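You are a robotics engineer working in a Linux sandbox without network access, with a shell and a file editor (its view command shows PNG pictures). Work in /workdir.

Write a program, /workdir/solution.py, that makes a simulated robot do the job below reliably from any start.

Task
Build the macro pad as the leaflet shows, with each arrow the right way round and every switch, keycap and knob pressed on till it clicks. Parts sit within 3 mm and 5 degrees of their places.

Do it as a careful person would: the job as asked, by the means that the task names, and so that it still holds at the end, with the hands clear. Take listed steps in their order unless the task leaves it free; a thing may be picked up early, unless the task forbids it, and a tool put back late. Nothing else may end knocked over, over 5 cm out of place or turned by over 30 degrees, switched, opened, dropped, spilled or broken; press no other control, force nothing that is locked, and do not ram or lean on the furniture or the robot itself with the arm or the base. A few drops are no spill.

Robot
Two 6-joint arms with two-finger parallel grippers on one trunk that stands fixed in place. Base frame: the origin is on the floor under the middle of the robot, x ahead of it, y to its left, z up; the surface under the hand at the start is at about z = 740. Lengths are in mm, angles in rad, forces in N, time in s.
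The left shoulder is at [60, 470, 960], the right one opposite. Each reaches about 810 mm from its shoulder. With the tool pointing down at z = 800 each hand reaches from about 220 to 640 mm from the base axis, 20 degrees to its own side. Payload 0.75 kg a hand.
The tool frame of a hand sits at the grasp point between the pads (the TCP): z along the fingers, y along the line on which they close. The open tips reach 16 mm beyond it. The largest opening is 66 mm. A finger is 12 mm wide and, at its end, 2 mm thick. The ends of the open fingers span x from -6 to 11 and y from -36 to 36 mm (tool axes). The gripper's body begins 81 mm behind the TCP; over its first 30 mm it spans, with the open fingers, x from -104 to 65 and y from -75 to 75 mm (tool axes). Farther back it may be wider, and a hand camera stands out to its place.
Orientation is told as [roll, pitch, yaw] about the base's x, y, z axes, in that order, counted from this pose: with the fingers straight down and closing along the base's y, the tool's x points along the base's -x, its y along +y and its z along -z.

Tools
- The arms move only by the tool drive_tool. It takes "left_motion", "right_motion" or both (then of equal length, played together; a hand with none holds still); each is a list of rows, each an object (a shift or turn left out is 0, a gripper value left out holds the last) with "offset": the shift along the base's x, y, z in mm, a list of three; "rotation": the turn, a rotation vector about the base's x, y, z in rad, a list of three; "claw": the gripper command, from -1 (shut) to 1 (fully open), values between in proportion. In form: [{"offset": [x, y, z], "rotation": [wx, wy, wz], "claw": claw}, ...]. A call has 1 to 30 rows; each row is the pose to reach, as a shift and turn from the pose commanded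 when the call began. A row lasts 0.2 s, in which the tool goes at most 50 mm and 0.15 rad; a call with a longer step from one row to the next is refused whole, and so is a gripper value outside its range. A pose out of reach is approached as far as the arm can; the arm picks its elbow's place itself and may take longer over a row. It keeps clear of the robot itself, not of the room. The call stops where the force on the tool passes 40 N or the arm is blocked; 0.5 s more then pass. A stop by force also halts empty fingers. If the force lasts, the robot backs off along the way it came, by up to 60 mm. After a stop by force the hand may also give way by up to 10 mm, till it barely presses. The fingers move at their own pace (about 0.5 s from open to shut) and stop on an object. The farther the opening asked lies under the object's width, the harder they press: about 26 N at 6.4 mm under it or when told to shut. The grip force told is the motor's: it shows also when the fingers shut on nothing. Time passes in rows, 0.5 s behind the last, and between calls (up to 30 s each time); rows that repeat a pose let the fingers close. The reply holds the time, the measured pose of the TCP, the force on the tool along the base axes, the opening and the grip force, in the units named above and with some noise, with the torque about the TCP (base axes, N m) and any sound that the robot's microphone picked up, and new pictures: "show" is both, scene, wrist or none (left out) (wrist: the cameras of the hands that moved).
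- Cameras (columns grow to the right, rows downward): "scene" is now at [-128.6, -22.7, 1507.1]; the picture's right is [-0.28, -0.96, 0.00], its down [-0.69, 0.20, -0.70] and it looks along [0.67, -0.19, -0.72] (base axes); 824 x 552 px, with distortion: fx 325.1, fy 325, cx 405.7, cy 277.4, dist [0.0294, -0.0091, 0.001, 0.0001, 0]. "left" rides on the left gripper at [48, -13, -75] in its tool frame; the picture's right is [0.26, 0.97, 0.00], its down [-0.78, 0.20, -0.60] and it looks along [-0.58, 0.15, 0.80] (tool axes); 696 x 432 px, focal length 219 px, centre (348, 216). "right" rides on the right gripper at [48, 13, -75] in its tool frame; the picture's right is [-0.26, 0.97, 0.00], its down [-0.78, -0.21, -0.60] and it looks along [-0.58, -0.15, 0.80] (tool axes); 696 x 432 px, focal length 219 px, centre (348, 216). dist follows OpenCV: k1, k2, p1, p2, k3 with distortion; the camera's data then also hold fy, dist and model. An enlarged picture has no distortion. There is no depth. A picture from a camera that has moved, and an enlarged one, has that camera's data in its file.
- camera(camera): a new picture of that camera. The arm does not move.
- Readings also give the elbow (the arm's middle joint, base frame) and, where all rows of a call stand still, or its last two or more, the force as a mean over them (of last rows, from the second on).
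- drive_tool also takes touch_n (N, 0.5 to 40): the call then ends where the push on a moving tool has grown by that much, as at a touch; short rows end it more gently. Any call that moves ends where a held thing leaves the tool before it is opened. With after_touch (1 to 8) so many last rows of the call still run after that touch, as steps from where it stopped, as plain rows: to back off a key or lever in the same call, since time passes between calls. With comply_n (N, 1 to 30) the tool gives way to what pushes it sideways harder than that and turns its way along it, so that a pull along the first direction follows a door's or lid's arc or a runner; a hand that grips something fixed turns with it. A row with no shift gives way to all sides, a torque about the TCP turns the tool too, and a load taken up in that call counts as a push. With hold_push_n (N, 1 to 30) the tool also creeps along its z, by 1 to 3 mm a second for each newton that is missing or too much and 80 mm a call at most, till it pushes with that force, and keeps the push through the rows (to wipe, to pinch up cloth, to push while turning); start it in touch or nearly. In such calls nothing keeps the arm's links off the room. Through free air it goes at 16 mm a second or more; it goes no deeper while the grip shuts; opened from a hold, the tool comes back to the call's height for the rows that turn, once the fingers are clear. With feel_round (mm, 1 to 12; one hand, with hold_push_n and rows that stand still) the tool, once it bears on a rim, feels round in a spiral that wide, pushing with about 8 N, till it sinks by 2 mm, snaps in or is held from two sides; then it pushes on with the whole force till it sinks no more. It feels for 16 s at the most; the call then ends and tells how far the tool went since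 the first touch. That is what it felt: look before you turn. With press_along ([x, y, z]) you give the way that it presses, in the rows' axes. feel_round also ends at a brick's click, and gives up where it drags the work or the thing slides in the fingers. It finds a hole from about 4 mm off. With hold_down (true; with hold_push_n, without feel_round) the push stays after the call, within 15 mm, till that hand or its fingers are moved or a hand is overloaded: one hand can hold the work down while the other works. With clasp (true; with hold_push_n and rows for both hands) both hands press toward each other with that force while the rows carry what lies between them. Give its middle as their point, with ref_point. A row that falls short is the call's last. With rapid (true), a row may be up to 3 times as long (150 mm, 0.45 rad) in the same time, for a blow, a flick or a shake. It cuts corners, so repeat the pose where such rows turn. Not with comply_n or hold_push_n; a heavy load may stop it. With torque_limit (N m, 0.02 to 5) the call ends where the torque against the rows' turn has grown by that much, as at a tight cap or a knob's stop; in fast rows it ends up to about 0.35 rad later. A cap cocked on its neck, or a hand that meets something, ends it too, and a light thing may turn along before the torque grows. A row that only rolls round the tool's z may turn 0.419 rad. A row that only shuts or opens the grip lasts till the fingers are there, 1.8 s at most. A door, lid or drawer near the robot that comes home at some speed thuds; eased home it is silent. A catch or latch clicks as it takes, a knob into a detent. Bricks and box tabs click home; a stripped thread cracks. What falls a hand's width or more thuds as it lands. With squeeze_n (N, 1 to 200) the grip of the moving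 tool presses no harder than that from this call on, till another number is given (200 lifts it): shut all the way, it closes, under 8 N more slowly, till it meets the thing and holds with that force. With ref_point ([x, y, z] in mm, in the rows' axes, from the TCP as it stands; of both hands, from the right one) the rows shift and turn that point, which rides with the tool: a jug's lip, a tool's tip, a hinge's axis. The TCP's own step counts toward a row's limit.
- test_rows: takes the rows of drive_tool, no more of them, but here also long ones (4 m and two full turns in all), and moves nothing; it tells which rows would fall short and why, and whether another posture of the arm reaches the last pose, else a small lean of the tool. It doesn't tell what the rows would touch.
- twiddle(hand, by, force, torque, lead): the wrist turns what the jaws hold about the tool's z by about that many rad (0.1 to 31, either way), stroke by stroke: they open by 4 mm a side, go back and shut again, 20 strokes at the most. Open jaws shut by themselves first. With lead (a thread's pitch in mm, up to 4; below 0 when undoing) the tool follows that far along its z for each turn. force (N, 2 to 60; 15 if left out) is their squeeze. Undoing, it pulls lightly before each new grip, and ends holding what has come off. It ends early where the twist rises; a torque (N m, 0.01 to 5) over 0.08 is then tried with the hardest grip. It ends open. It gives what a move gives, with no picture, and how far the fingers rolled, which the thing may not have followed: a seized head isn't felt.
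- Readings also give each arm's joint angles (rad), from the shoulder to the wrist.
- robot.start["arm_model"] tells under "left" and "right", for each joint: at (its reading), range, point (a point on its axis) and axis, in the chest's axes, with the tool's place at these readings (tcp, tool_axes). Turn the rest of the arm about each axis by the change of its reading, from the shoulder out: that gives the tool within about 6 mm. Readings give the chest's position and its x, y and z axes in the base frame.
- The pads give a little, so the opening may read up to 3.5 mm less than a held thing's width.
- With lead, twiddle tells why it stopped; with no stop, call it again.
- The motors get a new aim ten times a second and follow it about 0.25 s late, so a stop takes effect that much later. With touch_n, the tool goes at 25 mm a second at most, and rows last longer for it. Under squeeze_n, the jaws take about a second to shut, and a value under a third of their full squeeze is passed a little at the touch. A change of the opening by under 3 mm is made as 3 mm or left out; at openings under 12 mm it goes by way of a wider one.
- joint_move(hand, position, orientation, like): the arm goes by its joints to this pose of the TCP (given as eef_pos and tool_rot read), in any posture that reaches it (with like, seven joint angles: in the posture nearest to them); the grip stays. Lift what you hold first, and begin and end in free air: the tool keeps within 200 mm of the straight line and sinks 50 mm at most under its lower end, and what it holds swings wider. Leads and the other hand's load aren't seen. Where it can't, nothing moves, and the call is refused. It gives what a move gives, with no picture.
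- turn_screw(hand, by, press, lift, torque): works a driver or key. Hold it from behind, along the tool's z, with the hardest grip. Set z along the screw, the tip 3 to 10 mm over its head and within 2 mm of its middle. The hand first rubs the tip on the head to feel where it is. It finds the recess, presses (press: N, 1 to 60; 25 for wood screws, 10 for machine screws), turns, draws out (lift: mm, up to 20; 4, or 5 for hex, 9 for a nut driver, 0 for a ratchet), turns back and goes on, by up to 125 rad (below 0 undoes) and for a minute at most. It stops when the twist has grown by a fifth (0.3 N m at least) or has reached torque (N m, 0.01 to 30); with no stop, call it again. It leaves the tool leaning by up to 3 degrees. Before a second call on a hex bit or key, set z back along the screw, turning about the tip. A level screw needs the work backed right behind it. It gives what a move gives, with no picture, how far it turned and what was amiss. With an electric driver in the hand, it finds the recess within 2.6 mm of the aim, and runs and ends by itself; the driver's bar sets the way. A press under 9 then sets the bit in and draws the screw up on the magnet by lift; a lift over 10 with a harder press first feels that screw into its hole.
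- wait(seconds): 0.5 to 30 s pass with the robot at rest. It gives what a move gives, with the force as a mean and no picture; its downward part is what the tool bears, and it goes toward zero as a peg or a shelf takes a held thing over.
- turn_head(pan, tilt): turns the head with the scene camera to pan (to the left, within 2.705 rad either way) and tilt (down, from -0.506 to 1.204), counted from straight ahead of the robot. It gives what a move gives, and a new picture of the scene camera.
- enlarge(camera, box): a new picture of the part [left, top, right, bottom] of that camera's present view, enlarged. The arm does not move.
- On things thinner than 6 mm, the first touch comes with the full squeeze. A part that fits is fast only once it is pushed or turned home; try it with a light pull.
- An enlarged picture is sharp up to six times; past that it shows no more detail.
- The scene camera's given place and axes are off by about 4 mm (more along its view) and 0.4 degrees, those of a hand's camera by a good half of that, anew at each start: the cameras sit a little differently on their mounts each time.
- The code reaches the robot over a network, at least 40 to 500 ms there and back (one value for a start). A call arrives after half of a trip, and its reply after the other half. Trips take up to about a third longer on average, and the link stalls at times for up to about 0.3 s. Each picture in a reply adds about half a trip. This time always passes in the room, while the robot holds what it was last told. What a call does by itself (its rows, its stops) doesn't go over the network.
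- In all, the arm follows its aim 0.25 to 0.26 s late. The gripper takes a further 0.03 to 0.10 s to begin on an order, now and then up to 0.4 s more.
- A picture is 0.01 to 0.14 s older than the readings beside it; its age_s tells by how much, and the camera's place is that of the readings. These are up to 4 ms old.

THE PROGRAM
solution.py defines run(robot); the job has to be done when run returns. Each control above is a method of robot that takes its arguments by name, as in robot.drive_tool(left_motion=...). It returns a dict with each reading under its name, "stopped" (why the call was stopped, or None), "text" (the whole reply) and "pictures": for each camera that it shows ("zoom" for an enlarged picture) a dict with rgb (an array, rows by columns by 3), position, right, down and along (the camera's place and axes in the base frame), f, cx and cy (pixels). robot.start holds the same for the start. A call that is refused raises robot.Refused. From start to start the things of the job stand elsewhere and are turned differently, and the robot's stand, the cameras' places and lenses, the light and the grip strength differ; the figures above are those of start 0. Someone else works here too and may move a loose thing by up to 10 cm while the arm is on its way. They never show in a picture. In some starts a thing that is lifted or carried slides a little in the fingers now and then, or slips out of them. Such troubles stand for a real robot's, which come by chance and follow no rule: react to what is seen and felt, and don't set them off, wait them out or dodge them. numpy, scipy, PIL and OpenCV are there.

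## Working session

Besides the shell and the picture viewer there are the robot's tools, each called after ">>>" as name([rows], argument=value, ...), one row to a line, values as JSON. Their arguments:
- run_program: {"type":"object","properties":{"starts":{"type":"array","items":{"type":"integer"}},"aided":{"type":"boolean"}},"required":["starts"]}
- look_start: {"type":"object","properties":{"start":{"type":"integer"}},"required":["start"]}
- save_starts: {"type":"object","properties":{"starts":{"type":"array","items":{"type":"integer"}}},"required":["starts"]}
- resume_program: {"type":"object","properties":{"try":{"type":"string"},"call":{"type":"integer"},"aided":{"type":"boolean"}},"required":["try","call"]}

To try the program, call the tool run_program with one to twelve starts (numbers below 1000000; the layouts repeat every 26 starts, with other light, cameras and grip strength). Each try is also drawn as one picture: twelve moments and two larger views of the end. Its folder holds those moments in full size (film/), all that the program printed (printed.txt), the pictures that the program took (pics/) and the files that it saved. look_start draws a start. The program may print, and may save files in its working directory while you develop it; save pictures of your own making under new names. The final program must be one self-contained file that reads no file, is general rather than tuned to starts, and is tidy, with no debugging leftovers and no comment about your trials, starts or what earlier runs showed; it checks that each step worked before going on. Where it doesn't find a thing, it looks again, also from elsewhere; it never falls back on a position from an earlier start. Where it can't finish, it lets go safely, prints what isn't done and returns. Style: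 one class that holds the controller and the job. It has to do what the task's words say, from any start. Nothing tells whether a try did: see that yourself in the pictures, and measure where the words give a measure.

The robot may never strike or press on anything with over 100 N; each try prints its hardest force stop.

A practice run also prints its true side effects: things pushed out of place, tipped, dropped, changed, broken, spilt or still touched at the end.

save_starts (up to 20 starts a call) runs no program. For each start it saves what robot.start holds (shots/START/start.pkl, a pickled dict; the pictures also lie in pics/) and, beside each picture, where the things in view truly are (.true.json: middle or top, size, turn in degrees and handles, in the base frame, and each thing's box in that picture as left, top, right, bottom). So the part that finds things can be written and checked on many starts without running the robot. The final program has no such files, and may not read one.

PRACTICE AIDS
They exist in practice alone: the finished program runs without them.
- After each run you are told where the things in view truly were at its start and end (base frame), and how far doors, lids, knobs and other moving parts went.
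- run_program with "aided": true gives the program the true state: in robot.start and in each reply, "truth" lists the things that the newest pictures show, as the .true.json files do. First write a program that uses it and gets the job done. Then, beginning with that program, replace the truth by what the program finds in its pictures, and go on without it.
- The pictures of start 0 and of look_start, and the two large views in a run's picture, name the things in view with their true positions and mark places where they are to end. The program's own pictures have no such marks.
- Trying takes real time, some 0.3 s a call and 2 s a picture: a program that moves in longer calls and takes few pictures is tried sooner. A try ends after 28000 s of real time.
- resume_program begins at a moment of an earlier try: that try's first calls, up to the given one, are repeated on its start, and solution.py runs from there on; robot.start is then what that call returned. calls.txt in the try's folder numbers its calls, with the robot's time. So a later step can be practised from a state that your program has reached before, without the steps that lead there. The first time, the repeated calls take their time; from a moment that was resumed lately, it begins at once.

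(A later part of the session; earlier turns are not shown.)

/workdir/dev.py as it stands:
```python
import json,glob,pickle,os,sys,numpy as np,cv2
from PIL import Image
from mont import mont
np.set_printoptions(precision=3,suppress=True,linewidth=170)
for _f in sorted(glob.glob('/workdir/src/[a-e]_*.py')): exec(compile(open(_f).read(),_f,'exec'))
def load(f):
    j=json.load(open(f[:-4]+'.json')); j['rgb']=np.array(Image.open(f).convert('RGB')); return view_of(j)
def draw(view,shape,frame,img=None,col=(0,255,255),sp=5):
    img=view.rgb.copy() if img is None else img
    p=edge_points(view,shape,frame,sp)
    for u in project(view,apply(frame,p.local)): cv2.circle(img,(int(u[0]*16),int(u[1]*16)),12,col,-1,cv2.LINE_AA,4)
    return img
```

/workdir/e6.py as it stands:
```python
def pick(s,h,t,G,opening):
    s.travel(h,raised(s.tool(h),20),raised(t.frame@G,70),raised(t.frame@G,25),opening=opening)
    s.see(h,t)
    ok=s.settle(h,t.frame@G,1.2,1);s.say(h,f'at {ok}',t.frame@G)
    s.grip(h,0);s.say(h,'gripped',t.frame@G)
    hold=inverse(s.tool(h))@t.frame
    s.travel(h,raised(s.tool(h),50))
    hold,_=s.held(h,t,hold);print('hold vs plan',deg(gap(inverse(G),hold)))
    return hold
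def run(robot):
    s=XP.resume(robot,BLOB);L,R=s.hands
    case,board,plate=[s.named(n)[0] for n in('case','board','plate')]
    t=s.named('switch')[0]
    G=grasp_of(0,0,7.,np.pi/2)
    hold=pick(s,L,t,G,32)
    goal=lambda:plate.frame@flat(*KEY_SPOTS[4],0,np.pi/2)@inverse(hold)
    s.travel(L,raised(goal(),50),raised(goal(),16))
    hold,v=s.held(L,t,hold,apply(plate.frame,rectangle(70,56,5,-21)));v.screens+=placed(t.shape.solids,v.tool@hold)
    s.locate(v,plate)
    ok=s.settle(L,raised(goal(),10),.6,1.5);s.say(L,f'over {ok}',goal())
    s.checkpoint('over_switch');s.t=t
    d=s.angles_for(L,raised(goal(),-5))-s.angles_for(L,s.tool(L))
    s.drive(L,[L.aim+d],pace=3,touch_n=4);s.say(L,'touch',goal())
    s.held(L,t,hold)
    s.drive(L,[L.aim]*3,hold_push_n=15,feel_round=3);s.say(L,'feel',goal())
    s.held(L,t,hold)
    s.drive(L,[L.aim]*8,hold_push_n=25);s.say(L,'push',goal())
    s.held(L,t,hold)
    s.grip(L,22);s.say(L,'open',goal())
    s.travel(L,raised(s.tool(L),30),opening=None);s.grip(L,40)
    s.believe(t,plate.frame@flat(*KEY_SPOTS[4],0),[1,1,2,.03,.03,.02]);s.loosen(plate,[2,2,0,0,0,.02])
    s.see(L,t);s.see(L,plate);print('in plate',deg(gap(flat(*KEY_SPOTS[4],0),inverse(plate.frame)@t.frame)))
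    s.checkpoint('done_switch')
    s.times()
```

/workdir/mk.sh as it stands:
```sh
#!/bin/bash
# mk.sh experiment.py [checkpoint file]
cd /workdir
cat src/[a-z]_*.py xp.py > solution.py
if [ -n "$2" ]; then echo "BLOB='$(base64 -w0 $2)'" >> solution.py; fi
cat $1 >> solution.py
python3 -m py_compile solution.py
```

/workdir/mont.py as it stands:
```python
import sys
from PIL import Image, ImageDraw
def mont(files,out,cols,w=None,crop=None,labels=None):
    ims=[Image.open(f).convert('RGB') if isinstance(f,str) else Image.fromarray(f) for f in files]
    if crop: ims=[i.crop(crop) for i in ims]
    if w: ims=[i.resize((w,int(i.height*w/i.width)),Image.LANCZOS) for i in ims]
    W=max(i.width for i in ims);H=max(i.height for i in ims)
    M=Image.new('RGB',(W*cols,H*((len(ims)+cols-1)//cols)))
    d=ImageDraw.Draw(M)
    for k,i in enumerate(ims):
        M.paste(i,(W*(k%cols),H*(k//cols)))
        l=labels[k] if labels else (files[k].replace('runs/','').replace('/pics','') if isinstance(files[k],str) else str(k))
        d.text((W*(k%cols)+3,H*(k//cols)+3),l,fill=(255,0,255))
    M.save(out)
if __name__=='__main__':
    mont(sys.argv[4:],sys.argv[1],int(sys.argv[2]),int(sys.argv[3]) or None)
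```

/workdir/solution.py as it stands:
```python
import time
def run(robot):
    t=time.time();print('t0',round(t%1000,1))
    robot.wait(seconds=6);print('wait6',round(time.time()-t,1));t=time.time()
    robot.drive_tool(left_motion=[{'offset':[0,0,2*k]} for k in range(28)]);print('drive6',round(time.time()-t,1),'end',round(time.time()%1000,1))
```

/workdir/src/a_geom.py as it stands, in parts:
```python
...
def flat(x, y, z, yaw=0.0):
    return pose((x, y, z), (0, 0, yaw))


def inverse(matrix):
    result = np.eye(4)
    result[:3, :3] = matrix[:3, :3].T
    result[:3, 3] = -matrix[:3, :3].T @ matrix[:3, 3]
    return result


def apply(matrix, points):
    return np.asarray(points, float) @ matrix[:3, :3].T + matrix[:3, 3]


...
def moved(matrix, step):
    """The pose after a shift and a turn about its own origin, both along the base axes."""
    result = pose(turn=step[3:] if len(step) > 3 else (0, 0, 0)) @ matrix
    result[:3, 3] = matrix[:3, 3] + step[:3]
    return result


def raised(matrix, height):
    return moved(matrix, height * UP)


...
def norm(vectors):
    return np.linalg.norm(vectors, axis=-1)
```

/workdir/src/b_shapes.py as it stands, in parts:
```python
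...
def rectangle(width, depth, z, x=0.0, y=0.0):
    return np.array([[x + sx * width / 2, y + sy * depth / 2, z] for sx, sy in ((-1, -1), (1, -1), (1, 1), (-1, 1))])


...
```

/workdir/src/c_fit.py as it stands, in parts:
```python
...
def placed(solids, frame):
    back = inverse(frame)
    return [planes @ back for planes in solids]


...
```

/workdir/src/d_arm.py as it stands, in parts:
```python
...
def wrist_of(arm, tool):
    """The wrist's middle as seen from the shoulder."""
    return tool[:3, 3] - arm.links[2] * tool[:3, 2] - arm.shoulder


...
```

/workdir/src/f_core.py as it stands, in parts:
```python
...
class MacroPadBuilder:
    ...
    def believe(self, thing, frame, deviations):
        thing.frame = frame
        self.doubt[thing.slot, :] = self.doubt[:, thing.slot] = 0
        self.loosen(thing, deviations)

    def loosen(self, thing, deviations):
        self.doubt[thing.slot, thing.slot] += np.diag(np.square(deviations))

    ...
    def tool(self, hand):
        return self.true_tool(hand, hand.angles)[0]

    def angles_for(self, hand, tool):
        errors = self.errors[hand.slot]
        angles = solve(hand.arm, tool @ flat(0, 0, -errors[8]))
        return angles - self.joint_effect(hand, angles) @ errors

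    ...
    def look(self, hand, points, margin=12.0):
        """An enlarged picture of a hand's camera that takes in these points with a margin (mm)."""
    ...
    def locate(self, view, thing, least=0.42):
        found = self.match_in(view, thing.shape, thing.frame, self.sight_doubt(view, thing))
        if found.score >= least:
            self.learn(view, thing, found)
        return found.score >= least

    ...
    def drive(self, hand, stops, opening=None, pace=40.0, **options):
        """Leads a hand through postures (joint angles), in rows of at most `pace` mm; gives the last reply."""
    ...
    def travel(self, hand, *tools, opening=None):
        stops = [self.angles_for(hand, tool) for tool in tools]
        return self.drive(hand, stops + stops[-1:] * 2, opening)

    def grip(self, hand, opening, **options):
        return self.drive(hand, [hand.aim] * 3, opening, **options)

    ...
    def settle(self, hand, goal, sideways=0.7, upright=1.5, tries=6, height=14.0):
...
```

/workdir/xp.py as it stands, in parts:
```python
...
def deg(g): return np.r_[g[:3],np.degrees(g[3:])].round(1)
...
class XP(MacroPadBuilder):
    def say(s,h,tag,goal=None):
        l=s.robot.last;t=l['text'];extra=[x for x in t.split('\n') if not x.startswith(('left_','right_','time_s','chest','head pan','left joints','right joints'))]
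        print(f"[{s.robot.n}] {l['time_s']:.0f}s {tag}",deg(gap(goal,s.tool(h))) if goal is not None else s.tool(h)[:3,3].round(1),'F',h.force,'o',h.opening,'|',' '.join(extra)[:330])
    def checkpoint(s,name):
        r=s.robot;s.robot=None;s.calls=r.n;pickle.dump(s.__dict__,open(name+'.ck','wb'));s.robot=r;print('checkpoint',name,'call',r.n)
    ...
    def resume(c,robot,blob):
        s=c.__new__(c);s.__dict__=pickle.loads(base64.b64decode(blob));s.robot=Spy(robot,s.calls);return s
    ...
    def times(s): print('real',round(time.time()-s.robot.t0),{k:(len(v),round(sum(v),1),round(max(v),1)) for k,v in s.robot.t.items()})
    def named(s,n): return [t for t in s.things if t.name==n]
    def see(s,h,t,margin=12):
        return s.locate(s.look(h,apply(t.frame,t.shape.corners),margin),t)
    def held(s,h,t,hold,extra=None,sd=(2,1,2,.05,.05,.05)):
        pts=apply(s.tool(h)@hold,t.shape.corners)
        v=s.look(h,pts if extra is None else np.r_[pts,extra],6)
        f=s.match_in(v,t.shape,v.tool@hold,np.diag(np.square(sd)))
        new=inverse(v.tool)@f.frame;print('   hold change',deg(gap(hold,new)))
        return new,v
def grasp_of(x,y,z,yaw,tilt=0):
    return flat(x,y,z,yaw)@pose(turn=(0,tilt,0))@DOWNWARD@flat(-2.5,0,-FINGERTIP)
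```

View /workdir/tmp/a.png

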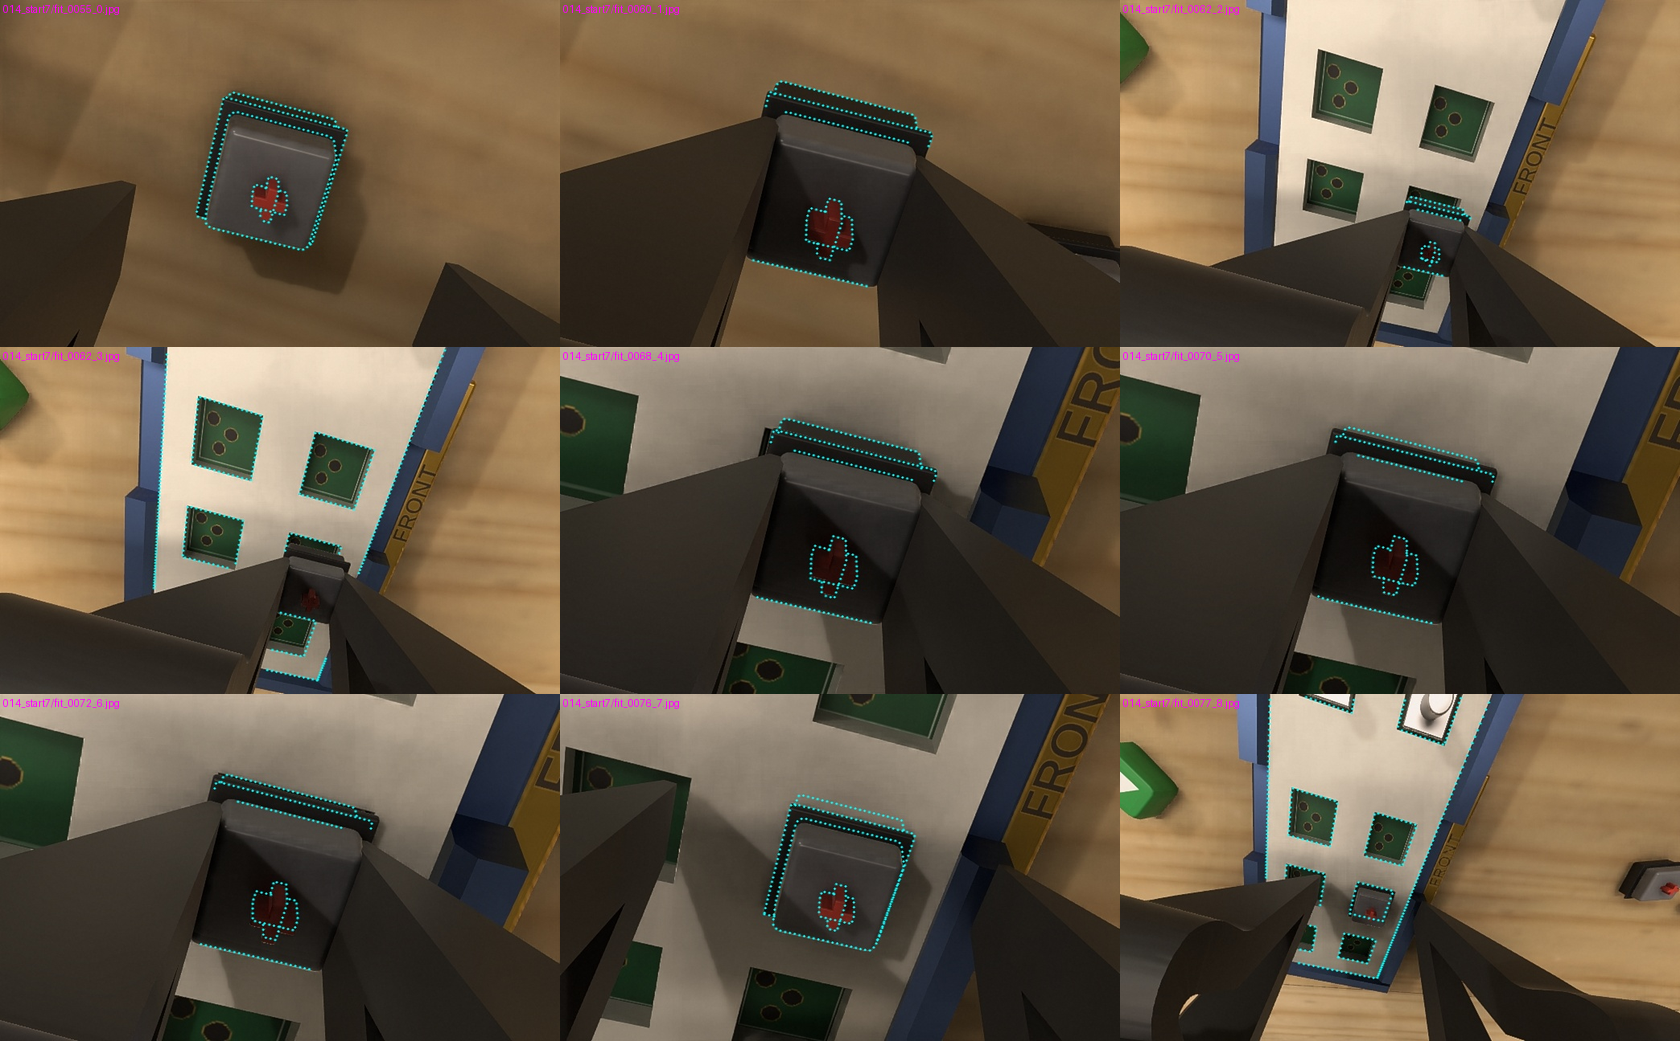

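```bash
cd /workdir
cat > e7.py <<'EOF'
def pick(s,h,t,G,opening):
    s.travel(h,raised(s.tool(h),20),raised(t.frame@G,60),raised(t.frame@G,25),opening=opening)
    s.see(h,t)
    ok=s.settle(h,t.frame@G,1.2,1.2);s.say(h,f'at {ok}',t.frame@G)
    s.grip(h,0);s.say(h,'gripped',t.frame@G)
    hold=inverse(s.tool(h))@t.frame
    s.travel(h,raised(s.tool(h),50))
    hold,_=s.held(h,t,hold,sd=(2,1,.4,.05,.05,.05));print('hold vs plan',deg(gap(inverse(G),hold)))
    return hold
def best(s,h,frames):
    return min(frames,key=lambda T:abs(s.angles_for(h,T)[5])+3*abs(s.angles_for(h,T)[3]))
def put(s,L,t,hold,plate,spot,over,off,opening):
    goal=lambda:plate.frame@spot@inverse(hold)
    s.travel(L,raised(goal(),50),raised(goal(),over+8))
    v=s.look(L,apply(plate.frame,rectangle(124,56,5)),3);v.screens+=placed(t.shape.solids,v.tool@hold)
    s.locate(v,plate,.3)
    ok=s.settle(L,moved(goal(),[*off,over]),.7,1.5,height=10);s.say(L,f'over {ok}',goal())
    s.drive(L,[L.aim]*3,hold_push_n=15,feel_round=3,press_along=[0,0,-1]);s.say(L,'feel',goal())
    s.held(L,t,hold)
    if 'heard' not in s.robot.last['text']:
        s.drive(L,[L.aim]*6,hold_push_n=22,press_along=[0,0,-1]);s.say(L,'push',goal())
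    s.grip(L,opening);s.say(L,'open',goal())
    s.travel(L,raised(s.tool(L),25))
    s.believe(t,plate.frame@spot,[1,1,3,.03,.03,.02]);s.loosen(plate,[2,2,0,0,0,.02])
    s.see(L,plate,3);s.see(L,t);print('in plate',deg(gap(spot,inverse(plate.frame)@t.frame)))
def run(robot):
    s=XP.resume(robot,BLOB);L,R=s.hands
    case,board,plate=[s.named(n)[0] for n in('case','board','plate')]
    for t,k,off in((s.named('switch')[0],4,(1.5,1.5)),(s.named('switch')[5],3,(-1,0))):
        hold=pick(s,L,t,grasp_of(0,0,7.,np.pi/2),32)
        put(s,L,t,hold,plate,flat(*KEY_SPOTS[k],0,np.pi/2),8,off,22)
    t=s.named('green')[0]
    G=min((grasp_of(0,0,3,k*np.pi/2,-.25) for k in range(4)),key=lambda G:norm(wrist_of(L.arm,t.frame@G)))
    hold=pick(s,L,t,G,32)
    spot=min((flat(*KEY_SPOTS[4],11.5,k*np.pi/2) for k in range(4)),key=lambda S:norm(wrist_of(L.arm,plate.frame@S@G)))
    put(s,L,t,hold,plate,spot,8,(0,0),25)
    t=s.named('gold')[0];t.frame=flat(*t.frame[:3,3],0)
    hold=pick(s,L,t,grasp_of(0,0,5,0),36)
    put(s,L,t,hold,plate,flat(*KNOB_SPOTS['gold'],6,np.pi),15,(0,0),26)
    s.checkpoint('done_knob')
    G=grasp_of(0,0,1.,np.pi)
    s.travel(L,raised(plate.frame@G,40),opening=66)
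    s.settle(L,plate.frame@G,1.2,1.2,height=10);s.grip(L,0);s.say(L,'plate held')
    T=s.tool(L);s.travel(L,moved(T,[-45,0,0,0,0,0]),moved(T,[-60,0,0,0,0,.6]));s.say(L,'dragged')
    s.grip(L,64);s.travel(L,raised(s.tool(L),60))
    s.times()
EOF
./mk.sh e7.py runs/013_start7/done_plate.ck
```

```text
(no output)
```

>>> resume_program(try="013_start7", call=53, aided=true)

```text
start 7: the program ran to its end; ended at 292 s after 95 calls; force stops 3, the hardest at 48 N; side effects: none; picture: runs/016_start7/film.png
truly, at the start (base frame, mm): macro pad case middle [470.0, 109.0, 750.0], turned 170.0 degrees; keypad circuit board middle [338.0, 306.0, 749.0], turned 147.0 degrees; switch plate middle [328.0, 60.0, 756.0], turned -87.0 degrees; key switch middle [462.0, 190.0, 748.0], turned -84.0 degrees; red keycap middle [521.0, -12.0, 746.0], turned -81.0 degrees; key switch middle [382.0, 211.0, 748.0], turned -127.0 degrees; orange keycap middle [471.0, -13.0, 746.0], turned -30.0 degrees; key switch middle [438.0, 283.0, 748.0], turned -110.0 degrees; yellow keycap middle [415.0, -25.0, 746.0], turned -67.0 degrees; key switch middle [579.0, 239.0, 748.0], turned -78.0 degrees; green keycap middle [459.0, 29.0, 746.0], turned 129.0 degrees; key switch middle [488.0, 275.0, 748.0], turned -121.0 degrees; blue keycap middle [512.0, -97.0, 746.0], turned -91.0 degrees; key switch middle [478.0, 237.0, 748.0], turned -80.0 degrees; purple keycap middle [366.0, -108.0, 746.0], turned 160.0 degrees; gold knob middle [567.0, 296.0, 748.0], turned -112.0 degrees
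truly, at the end (base frame, mm): macro pad case middle [524.0, 175.0, 750.0], turned -159.0 degrees; keypad circuit board middle [525.0, 173.0, 761.0], turned -159.0 degrees; switch plate middle [525.0, 173.0, 756.0], turned -159.0 degrees; key switch middle [540.0, 193.0, 762.0], turned -69.0 degrees; red keycap middle [521.0, -12.0, 746.0], turned -81.0 degrees; key switch middle [382.0, 211.0, 748.0], turned -127.0 degrees; orange keycap middle [471.0, -13.0, 746.0], turned -30.0 degrees; key switch middle [438.0, 283.0, 748.0], turned -110.0 degrees; yellow keycap middle [415.0, -25.0, 746.0], turned -67.0 degrees; key switch middle [579.0, 241.0, 748.0], turned -78.0 degrees; green keycap middle [546.0, 199.0, 769.0], turned -136.0 degrees; key switch middle [488.0, 275.0, 748.0], turned -121.0 degrees; blue keycap middle [512.0, -97.0, 746.0], turned -91.0 degrees; key switch middle [563.0, 202.0, 762.0], turned -69.0 degrees; purple keycap middle [366.0, -108.0, 746.0], turned 160.0 degrees; gold knob middle [415.0, 94.0, 748.0], turned -125.0 degrees
l [ 0.7 -1.5  2.  -0.6 -1.1 -0.9] F [-2.2  1.   8.3] o 17.4 | the left tool went since the first touch: [-1.2, 0.2, 0.0]
   fit 107 0.64 239 [-0.5  0.   0.4  0.1  0.3  0.1] sd [2.  1.  2.  2.9 2.9 2.9]
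   hold change [ 0.4 -0.1 -0.5 -0.1  0.3 -0.1]
[108] 203s push [ 5.1 -2.7 -1.3 -1.  -1.9 -0.2] F [-6.7  2.8 19.7] o 17.4 | 
[109] 206s open [ 4.  -1.6 -0.7 -0.5 -1.4 -0.1] F [-2.   1.6  0.4] o 25.3 | 
   fit 111 0.74 634 [ 0.1 -0.4 -0.1 -0.   0.   0.1] sd [2.1 2.  0.4 0.3 0.3 1.2]
   fit 112 0.28 221 [ 0.  -2.4  5.  -0.1  1.5  0.4] sd [1.2 1.2 3.  1.7 1.7 1.2]
in plate [ 0.2 -0.3  0.1 -0.  -0.  -0.1]
   fit 114 0.57 279 [-1.2  0.2 -0.4 -0.2  0.4 -0.1] sd [2.1 2.1 0.5 0.3 0.3 1.2]
[120] 225s at False [ 0.6  1.4  1.3  0.2 -0.  -0.1] F [-3.3  1.4  0.6] o 36.3 | stops so far: 1, the hardest at 48 N
[121] 227s gripped [ 1.3  1.2  1.3  0.2 -0.2 -0.8] F [-2.9  0.4  1.6] o 17.5 | stops so far: 1, the hardest at 48 N
   fit 123 0.51 295 [ 0.6  1.4 -0.   0.5  0.3 -0.2] sd [2.  1.  0.4 2.9 2.9 2.9]
   hold change [-0.6  1.4  0.  -0.5  0.3  0.2]
hold vs plan [ 0.8  0.1  1.3 -0.3  0.6 -0.6]
   fit 125 0.05 415 [-0.5  0.2 -0.1  0.   0.  -0. ] sd [0.6 0.6 0.4 0.3 0.3 0.2]
[130] 244s over True [-0.4 -0.  15.3 -0.  -0.  -0. ] F [0.6 0.4 1.5] o 17.5 | stops so far: 1, the hardest at 48 N
[131] 264s feel [ -8.1  -3.7 -19.1   0.1  -0.    0.4] F [-5.7  5.9 12.2] o 17.5 | the left tool went since the first touch: [-2.8, 0.8, -0.2] stops so far: 1, the hardest at 48 N
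   fit 132 0.59 293 [-0.3  0.   0.  -0.2  1.4 -0.5] sd [2.  1.  2.  2.9 2.9 2.9]
   hold change [ 0.3 -0.1 -0.   0.5  1.3  0.5]
[133] 266s push [ -6.2  -4.7 -21.6  -0.1  -0.3   0.3] F [-7.2  8.5 21.5] o 17.4 | stops so far: 1, the hardest at 48 N
[134] 268s open [ -7.8  -5.1 -21.3   0.1  -0.1   0.2] F [0.2 0.  0.3] o 26.5 | stops so far: 1, the hardest at 48 N
   fit 136 0.07 548 [ 3.6 -5.4 -0.  -0.   0.1  0.9] sd [2.1 2.1 0.4 0.3 0.3 1.2]
   fit 137 0.14 253 [-1.1 -4.2 -8.4  1.8 -1.2 -0. ] sd [1.1 1.1 3.  1.7 1.7 1.2]
in plate [-0. -0.  0. -0. -0.  0.]
checkpoint done_knob call 137
[145] 287s plate held [469.6 100.8 776.7] F [ 3.8 -4.4  4.3] o 61.0 | stops so far: 3, the hardest at 48 N stopped in row 1 (left hand): the force on the tool passed its limit at 40 N (the readings are from after the stop); the commanded pose is now the measured one
[146] 289s dragged [408.  108.  769.1] F [ 2.9 -3.2 -2.7] o 61.3 | stops so far: 3, the hardest at 48 N
real 413 {'drive_tool': (71, 368.8, 59.0), 'enlarge': (24, 40.7, 2.6)}
```

```bash
cd /workdir && cut -c1-330 runs/016_start7/printed.txt | head -52; python3 mont.py tmp/a.png 4 420 $(ls runs/016_start7/fit_*.jpg | head -20)
```

```text
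   fit 55 0.66 355 [-0.  -0.9 -0.9 -0.2 -0.1 -0.2] sd [2.1 2.1 0.5 0.3 0.3 1.3]
[57] 99s at True [ 0.3  0.5  0.9 -0.  -0.5 -0.3] F [-2.4  2.3  1. ] o 31.8 | 
[58] 101s gripped [ 1.4 -0.1  0.9 -0.1 -0.6 -0.3] F [-2.8  2.5  1.1] o 12.0 | 
   fit 60 0.59 283 [ 1.4  0.2 -0.9  0.1  0.6 -0.1] sd [2.  1.  0.4 2.9 2.9 2.9]
   hold change [-1.4  0.   0.9 -0.2  0.5  0.1]
hold vs plan [ 0.3  0.4  1.8 -0.4  1.1 -0.2]
   fit 62 0.85 493 [-0.2  0.1 -0.6 -0.2 -0.1  0. ] sd [0.5 0.6 0.5 0.7 0.5 0.2]
[66] 115s over True [ 1.9  1.7  7.6 -0.1  0.1 -0.2] F [-0.7 -0.7  1.4] o 12.0 | 
[67] 122s feel [ 1.4  0.4 -0.5 -0.6 -0.4 -0.4] F [-2.6  2.   0. ] o 12.0 | the left tool went since the first touch: [-1.6, -0.2, -3.6] heard: snap stopped in row 3 (left hand): it sank and bears again, or is held from two sides; the commanded pose is now the measured one
   fit 68 0.49 286 [ 0.1  0.1  0.   0.1 -1.3  0.1] sd [2.  1.  2.  2.9 2.9 2.9]
   hold change [-0.1  0.1 -0.  -0.4 -1.2 -0.1]
[69] 124s open [ 2.3 -0.6 -0.9 -0.8 -0.8 -0.4] F [ 2.  -1.3  0.5] o 22.0 | 
   fit 71 0.8 557 [ 0.4  0.1 -0.  -0.1  0.  -0.3] sd [2.  2.  0.4 0.5 0.3 1.2]
   fit 72 0.62 347 [ 1.   0.1 -1.   0.   0.5 -0.4] sd [1.2 1.2 3.  1.7 1.7 1.2]
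in plate [-0.5 -0.2 -0.9 -0.  -0.5 -0.2]
   fit 74 0.64 354 [ 0.   0.2 -0.8 -0.1 -0.1 -0. ] sd [2.1 2.1 0.5 0.3 0.3 1.2]
[76] 133s at True [ 1.  -0.7  0.7 -0.3 -0.2  0. ] F [-2.7  1.   1.2] o 32.1 | 
[77] 135s gripped [ 2.6 -0.7  0.8  0.  -0.5 -0.2] F [-2.8  1.1  0.9] o 12.0 | 
   fit 79 0.62 290 [ 2.  -0.6 -0.8 -0.6  0.2 -0.2] sd [2.  1.  0.4 2.9 2.9 2.9]
   hold change [-1.9 -1.   0.8  0.5  0.3  0.2]
hold vs plan [ 0.7  0.2  1.5  0.5  0.7 -0. ]
   fit 81 0.78 702 [-0.2  0.1 -0.4  0.1 -0.  -0. ] sd [0.5 0.5 0.4 0.4 0.3 0.2]
[87] 154s over False [-1.7  0.4  8.   0.2  0.  -0.2] F [-0.5 -1.1  0.1] o 12.0 | 
[88] 157s feel [ 0.9 -0.4 -1.6 -0.4 -0.6 -0.1] F [ 2.7 -1.9  5.4] o 12.0 | the left tool went since the first touch: [1.7, -0.3, -4.9] heard: snap stopped in row 3 (left hand): it sank and bears again, or is held from two sides; the commanded pose is now the measured one
   fit 89 0.5 289 [ 0.1  0.  -0.   0.1 -1.2  0.2] sd [2.  1.  2.  2.9 2.9 2.9]
   hold change [-0.1  0.1  0.  -0.3 -1.1 -0.2]
[90] 159s open [ 1.  -0.6 -3.1 -0.4 -0.7 -0.1] F [ 3.3 -2.4 -0.3] o 22.0 | 
   fit 92 0.73 714 [-0.1 -0.1  0.   0.  -0.  -0. ] sd [2.  2.  0.4 0.4 0.3 1.2]
   fit 93 0.59 349 [ 0.7 -0.2 -1.3  0.3 -0.4 -0.1] sd [1.1 1.2 3.  1.7 1.7 1.2]
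in plate [-0.8 -0.1 -1.3 -0.3  0.4 -0.1]
   fit 95 0.67 233 [-0.8  1.1  0.5  0.   0.1  0.4] sd [2.1 2.1 0.6 0.3 0.3 1.2]
[98] 172s at True [0.6 0.1 0.3 0.  0.2 0. ] F [-2.8  2.8  1.2] o 32.1 | 
[99] 173s gripped [ 2.   0.   0.7 -0.1  0.  -0.1] F [-3.7  3.5  1. ] o 17.4 | 
   fit 101 0.67 235 [ 1.9 -0.5  0.8  0.9  0.6 -0.4] sd [2.  1.  0.4 2.9 2.9 2.9]
   hold change [-1.7  1.1 -0.5  0.   1.1  0.4]
hold vs plan [-0.3 -0.4 -0.1 -0.1  1.2  0.3]
   fit 103 0.8 575 [ 0.6 -0.4 -0.   0.1 -0.   0. ] sd [0.6 0.5 0.4 0.3 0.3 0.2]
[105] 183s over True [-0.1 -0.5  8.9 -0.1 -0.1  0. ] F [-2.6  1.5  0.7] o 17.4 | 
[106] 201s feel [ 0.7 -1.5  2.  -0.6 -1.1 -0.9] F [-2.2  1.   8.3] o 17.4 | the left tool went since the first touch: [-1.2, 0.2, 0.0]
   fit 107 0.64 239 [-0.5  0.   0.4  0.1  0.3  0.1] sd [2.  1.  2.  2.9 2.9 2.9]
   hold change [ 0.4 -0.1 -0.5 -0.1  0.3 -0.1]
[108] 203s push [ 5.1 -2.7 -1.3 -1.  -1.9 -0.2] F [-6.7  2.8 19.7] o 17.4 | 
[109] 206s open [ 4.  -1.6 -0.7 -0.5 -1.4 -0.1] F [-2.   1.6  0.4] o 25.3 | 
   fit 111 0.74 634 [ 0.1 -0.4 -0.1 -0.   0.   0.1] sd [2.1 2.  0.4 0.3 0.3 1.2]
   fit 112 0.28 221 [ 0.  -2.4  5.  -0.1  1.5  0.4] sd [1.2 1.2 3.  1.7 1.7 1.2]
in plate [ 0.2 -0.3  0.1 -0.  -0.  -0.1]
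   fit 114 0.57 279 [-1.2  0.2 -0.4 -0.2  0.4 -0.1] sd [2.1 2.1 0.5 0.3 0.3 1.2]
[120] 225s at False [ 0.6  1.4  1.3  0.2 -0.  -0.1] F [-3.3  1.4  0.6] o 36.3 | stops so far: 1, the hardest at 48 N
[121] 227s gripped [ 1.3  1.2  1.3  0.2 -0.2 -0.8] F [-2.9  0.4  1.6] o 17.5 | stops so far: 1, the hardest at 48 N
   fit 123 0.51 295 [ 0.6  1.4 -0.   0.5  0.3 -0.2] sd [2.  1.  0.4 2.9 2.9 2.9]
   hold change [-0.6  1.4  0.  -0.5  0.3  0.2]
hold vs plan [ 0.8  0.1  1.3 -0.3  0.6 -0.6]
```

View /workdir/tmp/a.png

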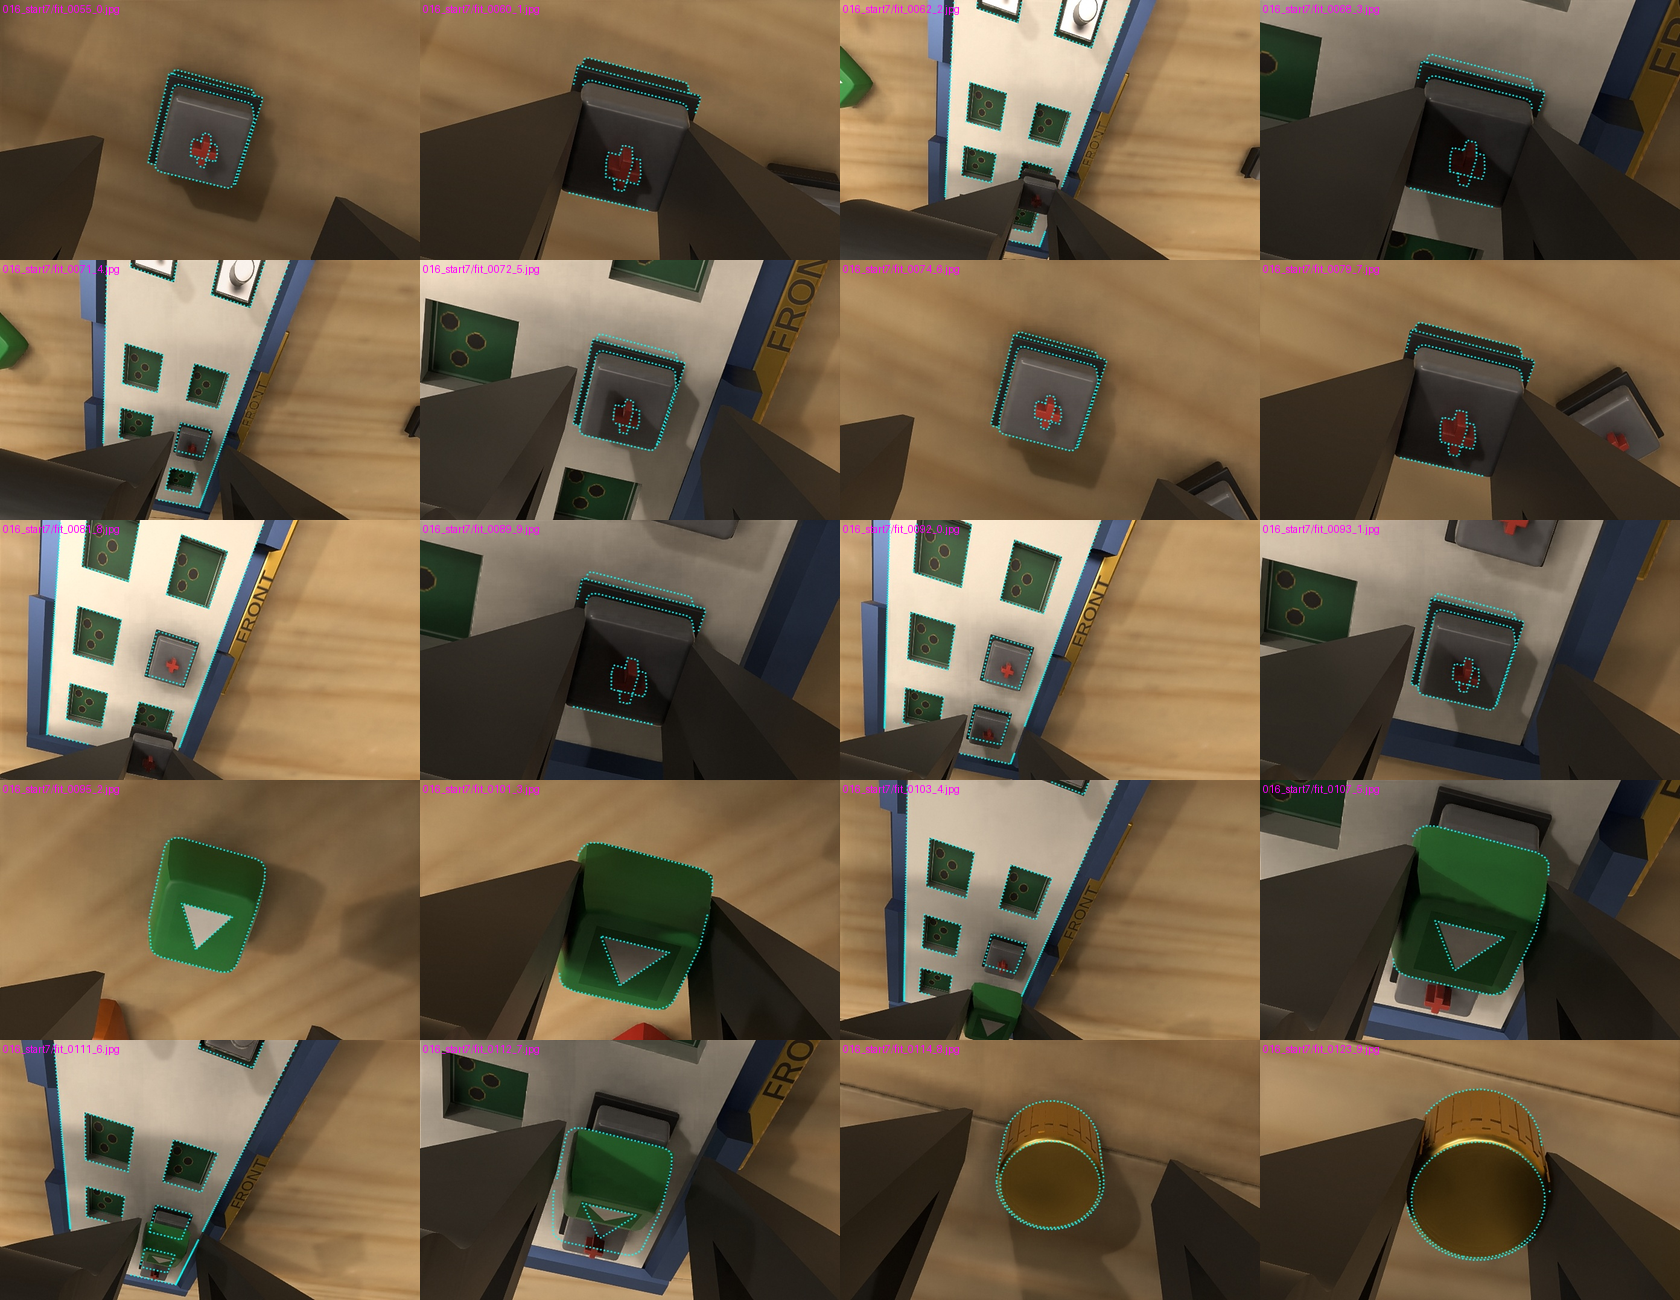

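View /workdir/runs/016_start7/film.png

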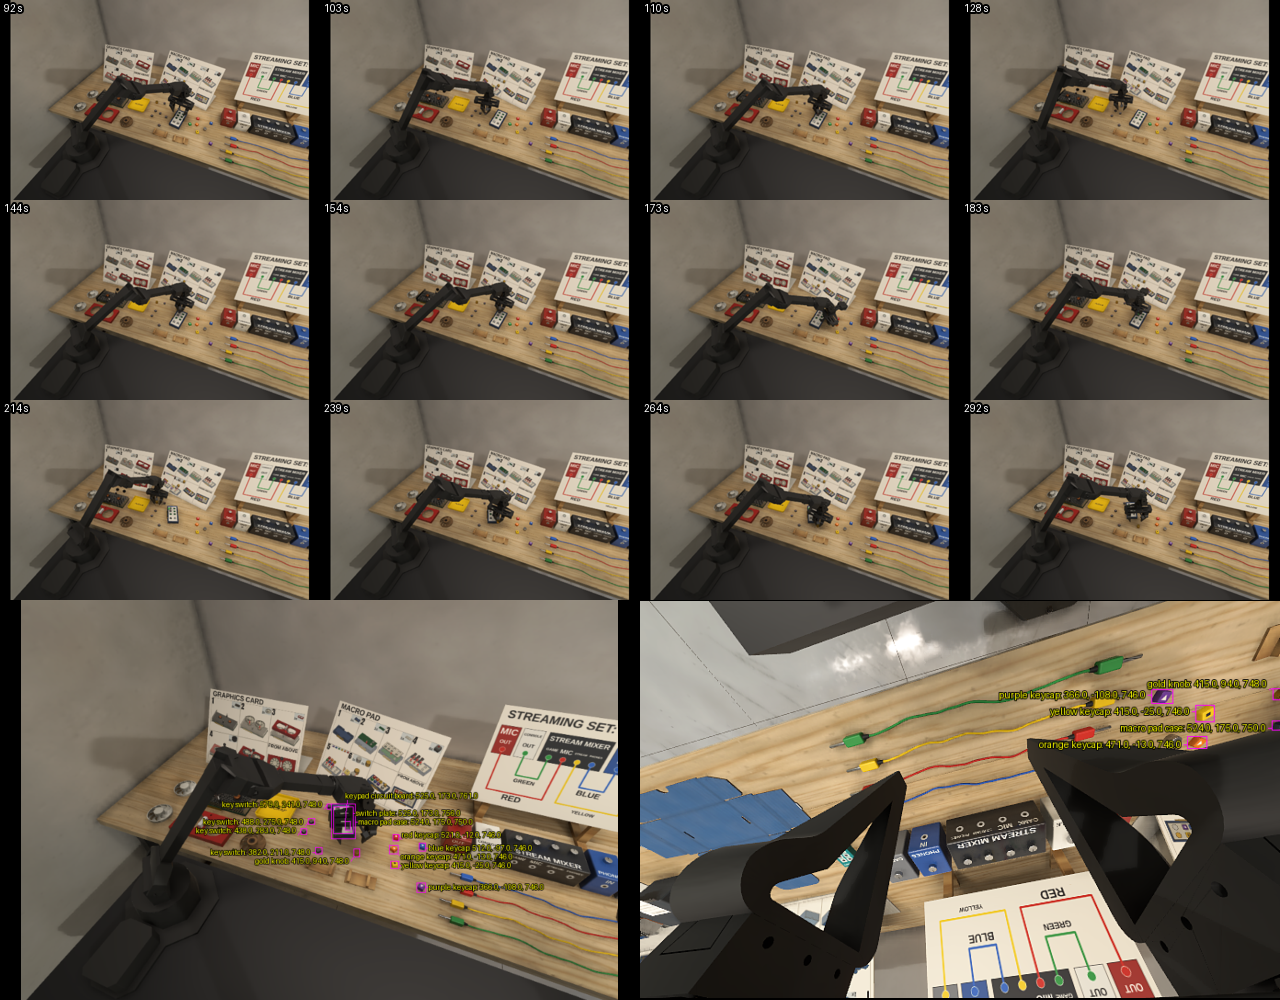

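```bash
cd /workdir && ls runs/016_start7/film runs/016_start7/pics | head -70 | tr '\n' ' '; sed -n 108,122p runs/016_start7/calls.txt; python3 - <<'EOF'
import sys;sys.path.insert(0,'/workdir')
from dev import *
fs=sorted(glob.glob('runs/016_start7/film/*'))
print(Image.open(fs[0]).size)
mont([fs[7],fs[8]],'tmp/a.png',2,None)
EOF
```

```text
runs/016_start7/film: 00_92s.png 01_103s.png 02_110s.png 03_128s.png 04_144s.png 05_154s.png 06_173s.png 07_183s.png 08_214s.png 09_239s.png 10_264s.png 11_292s.png  runs/016_start7/pics: 070_zoom.json 070_zoom.png 072_zoom.json 072_zoom.png 079_zoom.json 079_zoom.png 081_zoom.json 081_zoom.png 089_zoom.json 089_zoom.png 092_zoom.json 092_zoom.png 093_zoom.json 093_zoom.png 096_zoom.json 096_zoom.png 102_zoom.json 102_zoom.png 104_zoom.json 104_zoom.png 114_zoom.json 114_zoom.png 117_zoom.json 117_zoom.png 118_zoom.json 118_zoom.png 121_zoom.json 121_zoom.png 128_zoom.json 128_zoom.png 130_zoom.json 130_zoom.png 136_zoom.json 136_zoom.png 140_zoom.json 140_zoom.png 141_zoom.json 141_zoom.png 143_zoom.json 143_zoom.png 154_zoom.json 154_zoom.png 156_zoom.json 156_zoom.png 165_zoom.json 165_zoom.png 169_zoom.json 169_zoom.png 170_zoom.json 170_zoom.png 108 203.2 s drive_tool
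109 206.0 s drive_tool
110 207.3 s drive_tool
111 207.6 s enlarge
112 208.0 s enlarge
113 210.9 s drive_tool
114 211.1 s enlarge
115 213.5 s drive_tool
116 215.8 s drive_tool
117 218.1 s drive_tool
118 220.5 s drive_tool
119 222.8 s drive_tool
120 225.2 s drive_tool
121 226.6 s drive_tool
122 228.2 s drive_tool
(640, 400)
```

View /workdir/tmp/a.png

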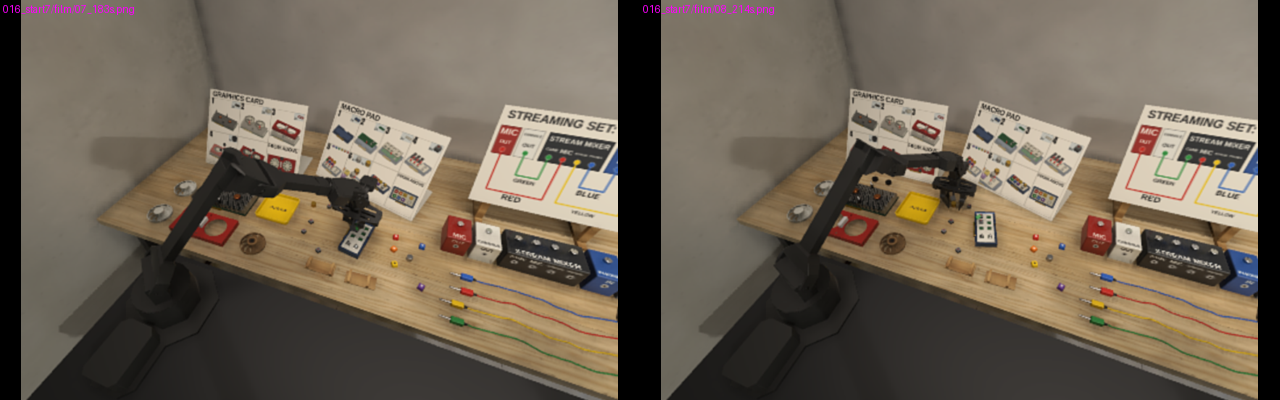

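```bash
cd /workdir && python3 mont.py tmp/a.png 2 0 runs/016_start7/pics/{136,141}_zoom.png runs/005_start0/pics/003_zoom.png
```

```text
Traceback (most recent call last):
  File "/workdir/mont.py", line 16, in <module>
    mont(sys.argv[4:],sys.argv[1],int(sys.argv[2]),int(sys.argv[3]) or None)
    ~~~~^^^^^^^^^^^^^^^^^^^^^^^^^^^^^^^^^^^^^^^^^^^^^^^^^^^^^^^^^^^^^^^^^^^^
  File "/workdir/mont.py", line 4, in mont
    ims=[Image.open(f).convert('RGB') if isinstance(f,str) else Image.fromarray(f) for f in files]
         ~~~~~~~~~~^^^
FileNotFoundError: [Errno 2] No such file or directory: 'runs/005_start0/pics/003_zoom.png'
```

View /workdir/tmp/a.png

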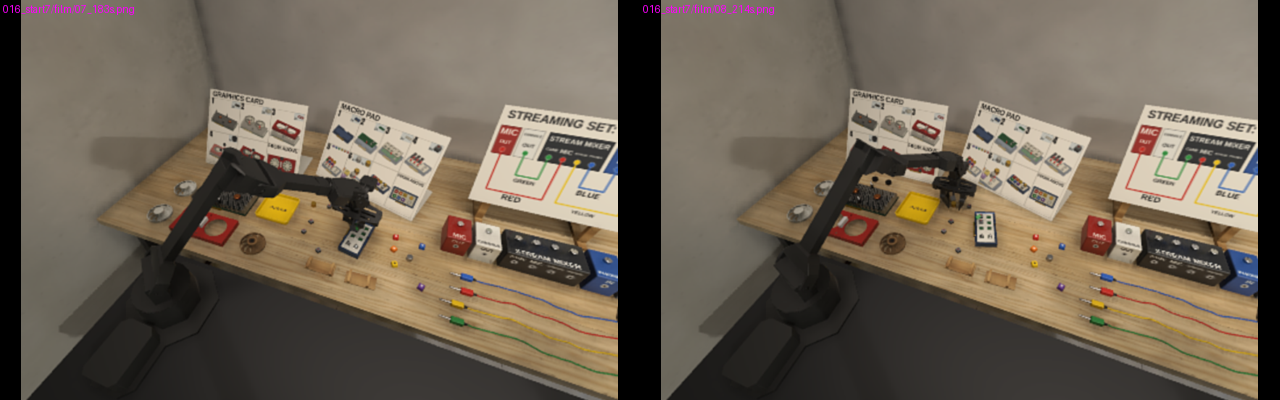

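```bash
cd /workdir && ls runs | tr '\n' ' '; python3 mont.py tmp/a.png 2 0 runs/016_start7/pics/{136,141}_zoom.png $(ls runs/00[567]_start*/pics/003_zoom.png | head -1) && echo ok
```

```text
002_start1 004_start0 004_start1 005_start2 005_start3 005_start4 005_start5 006_start10 006_start11 006_start12 006_start13 006_start14 006_start15 006_start6 006_start7 006_start8 006_start9 007_start16 007_start17 007_start18 007_start19 007_start20 007_start21 007_start22 007_start23 007_start24 007_start25 008_start7 009_start7 010_start12 010_start23 011_start7 012_start23 013_start7 014_start7 015_start10 015_start12 015_start7 016_start7 ok
```

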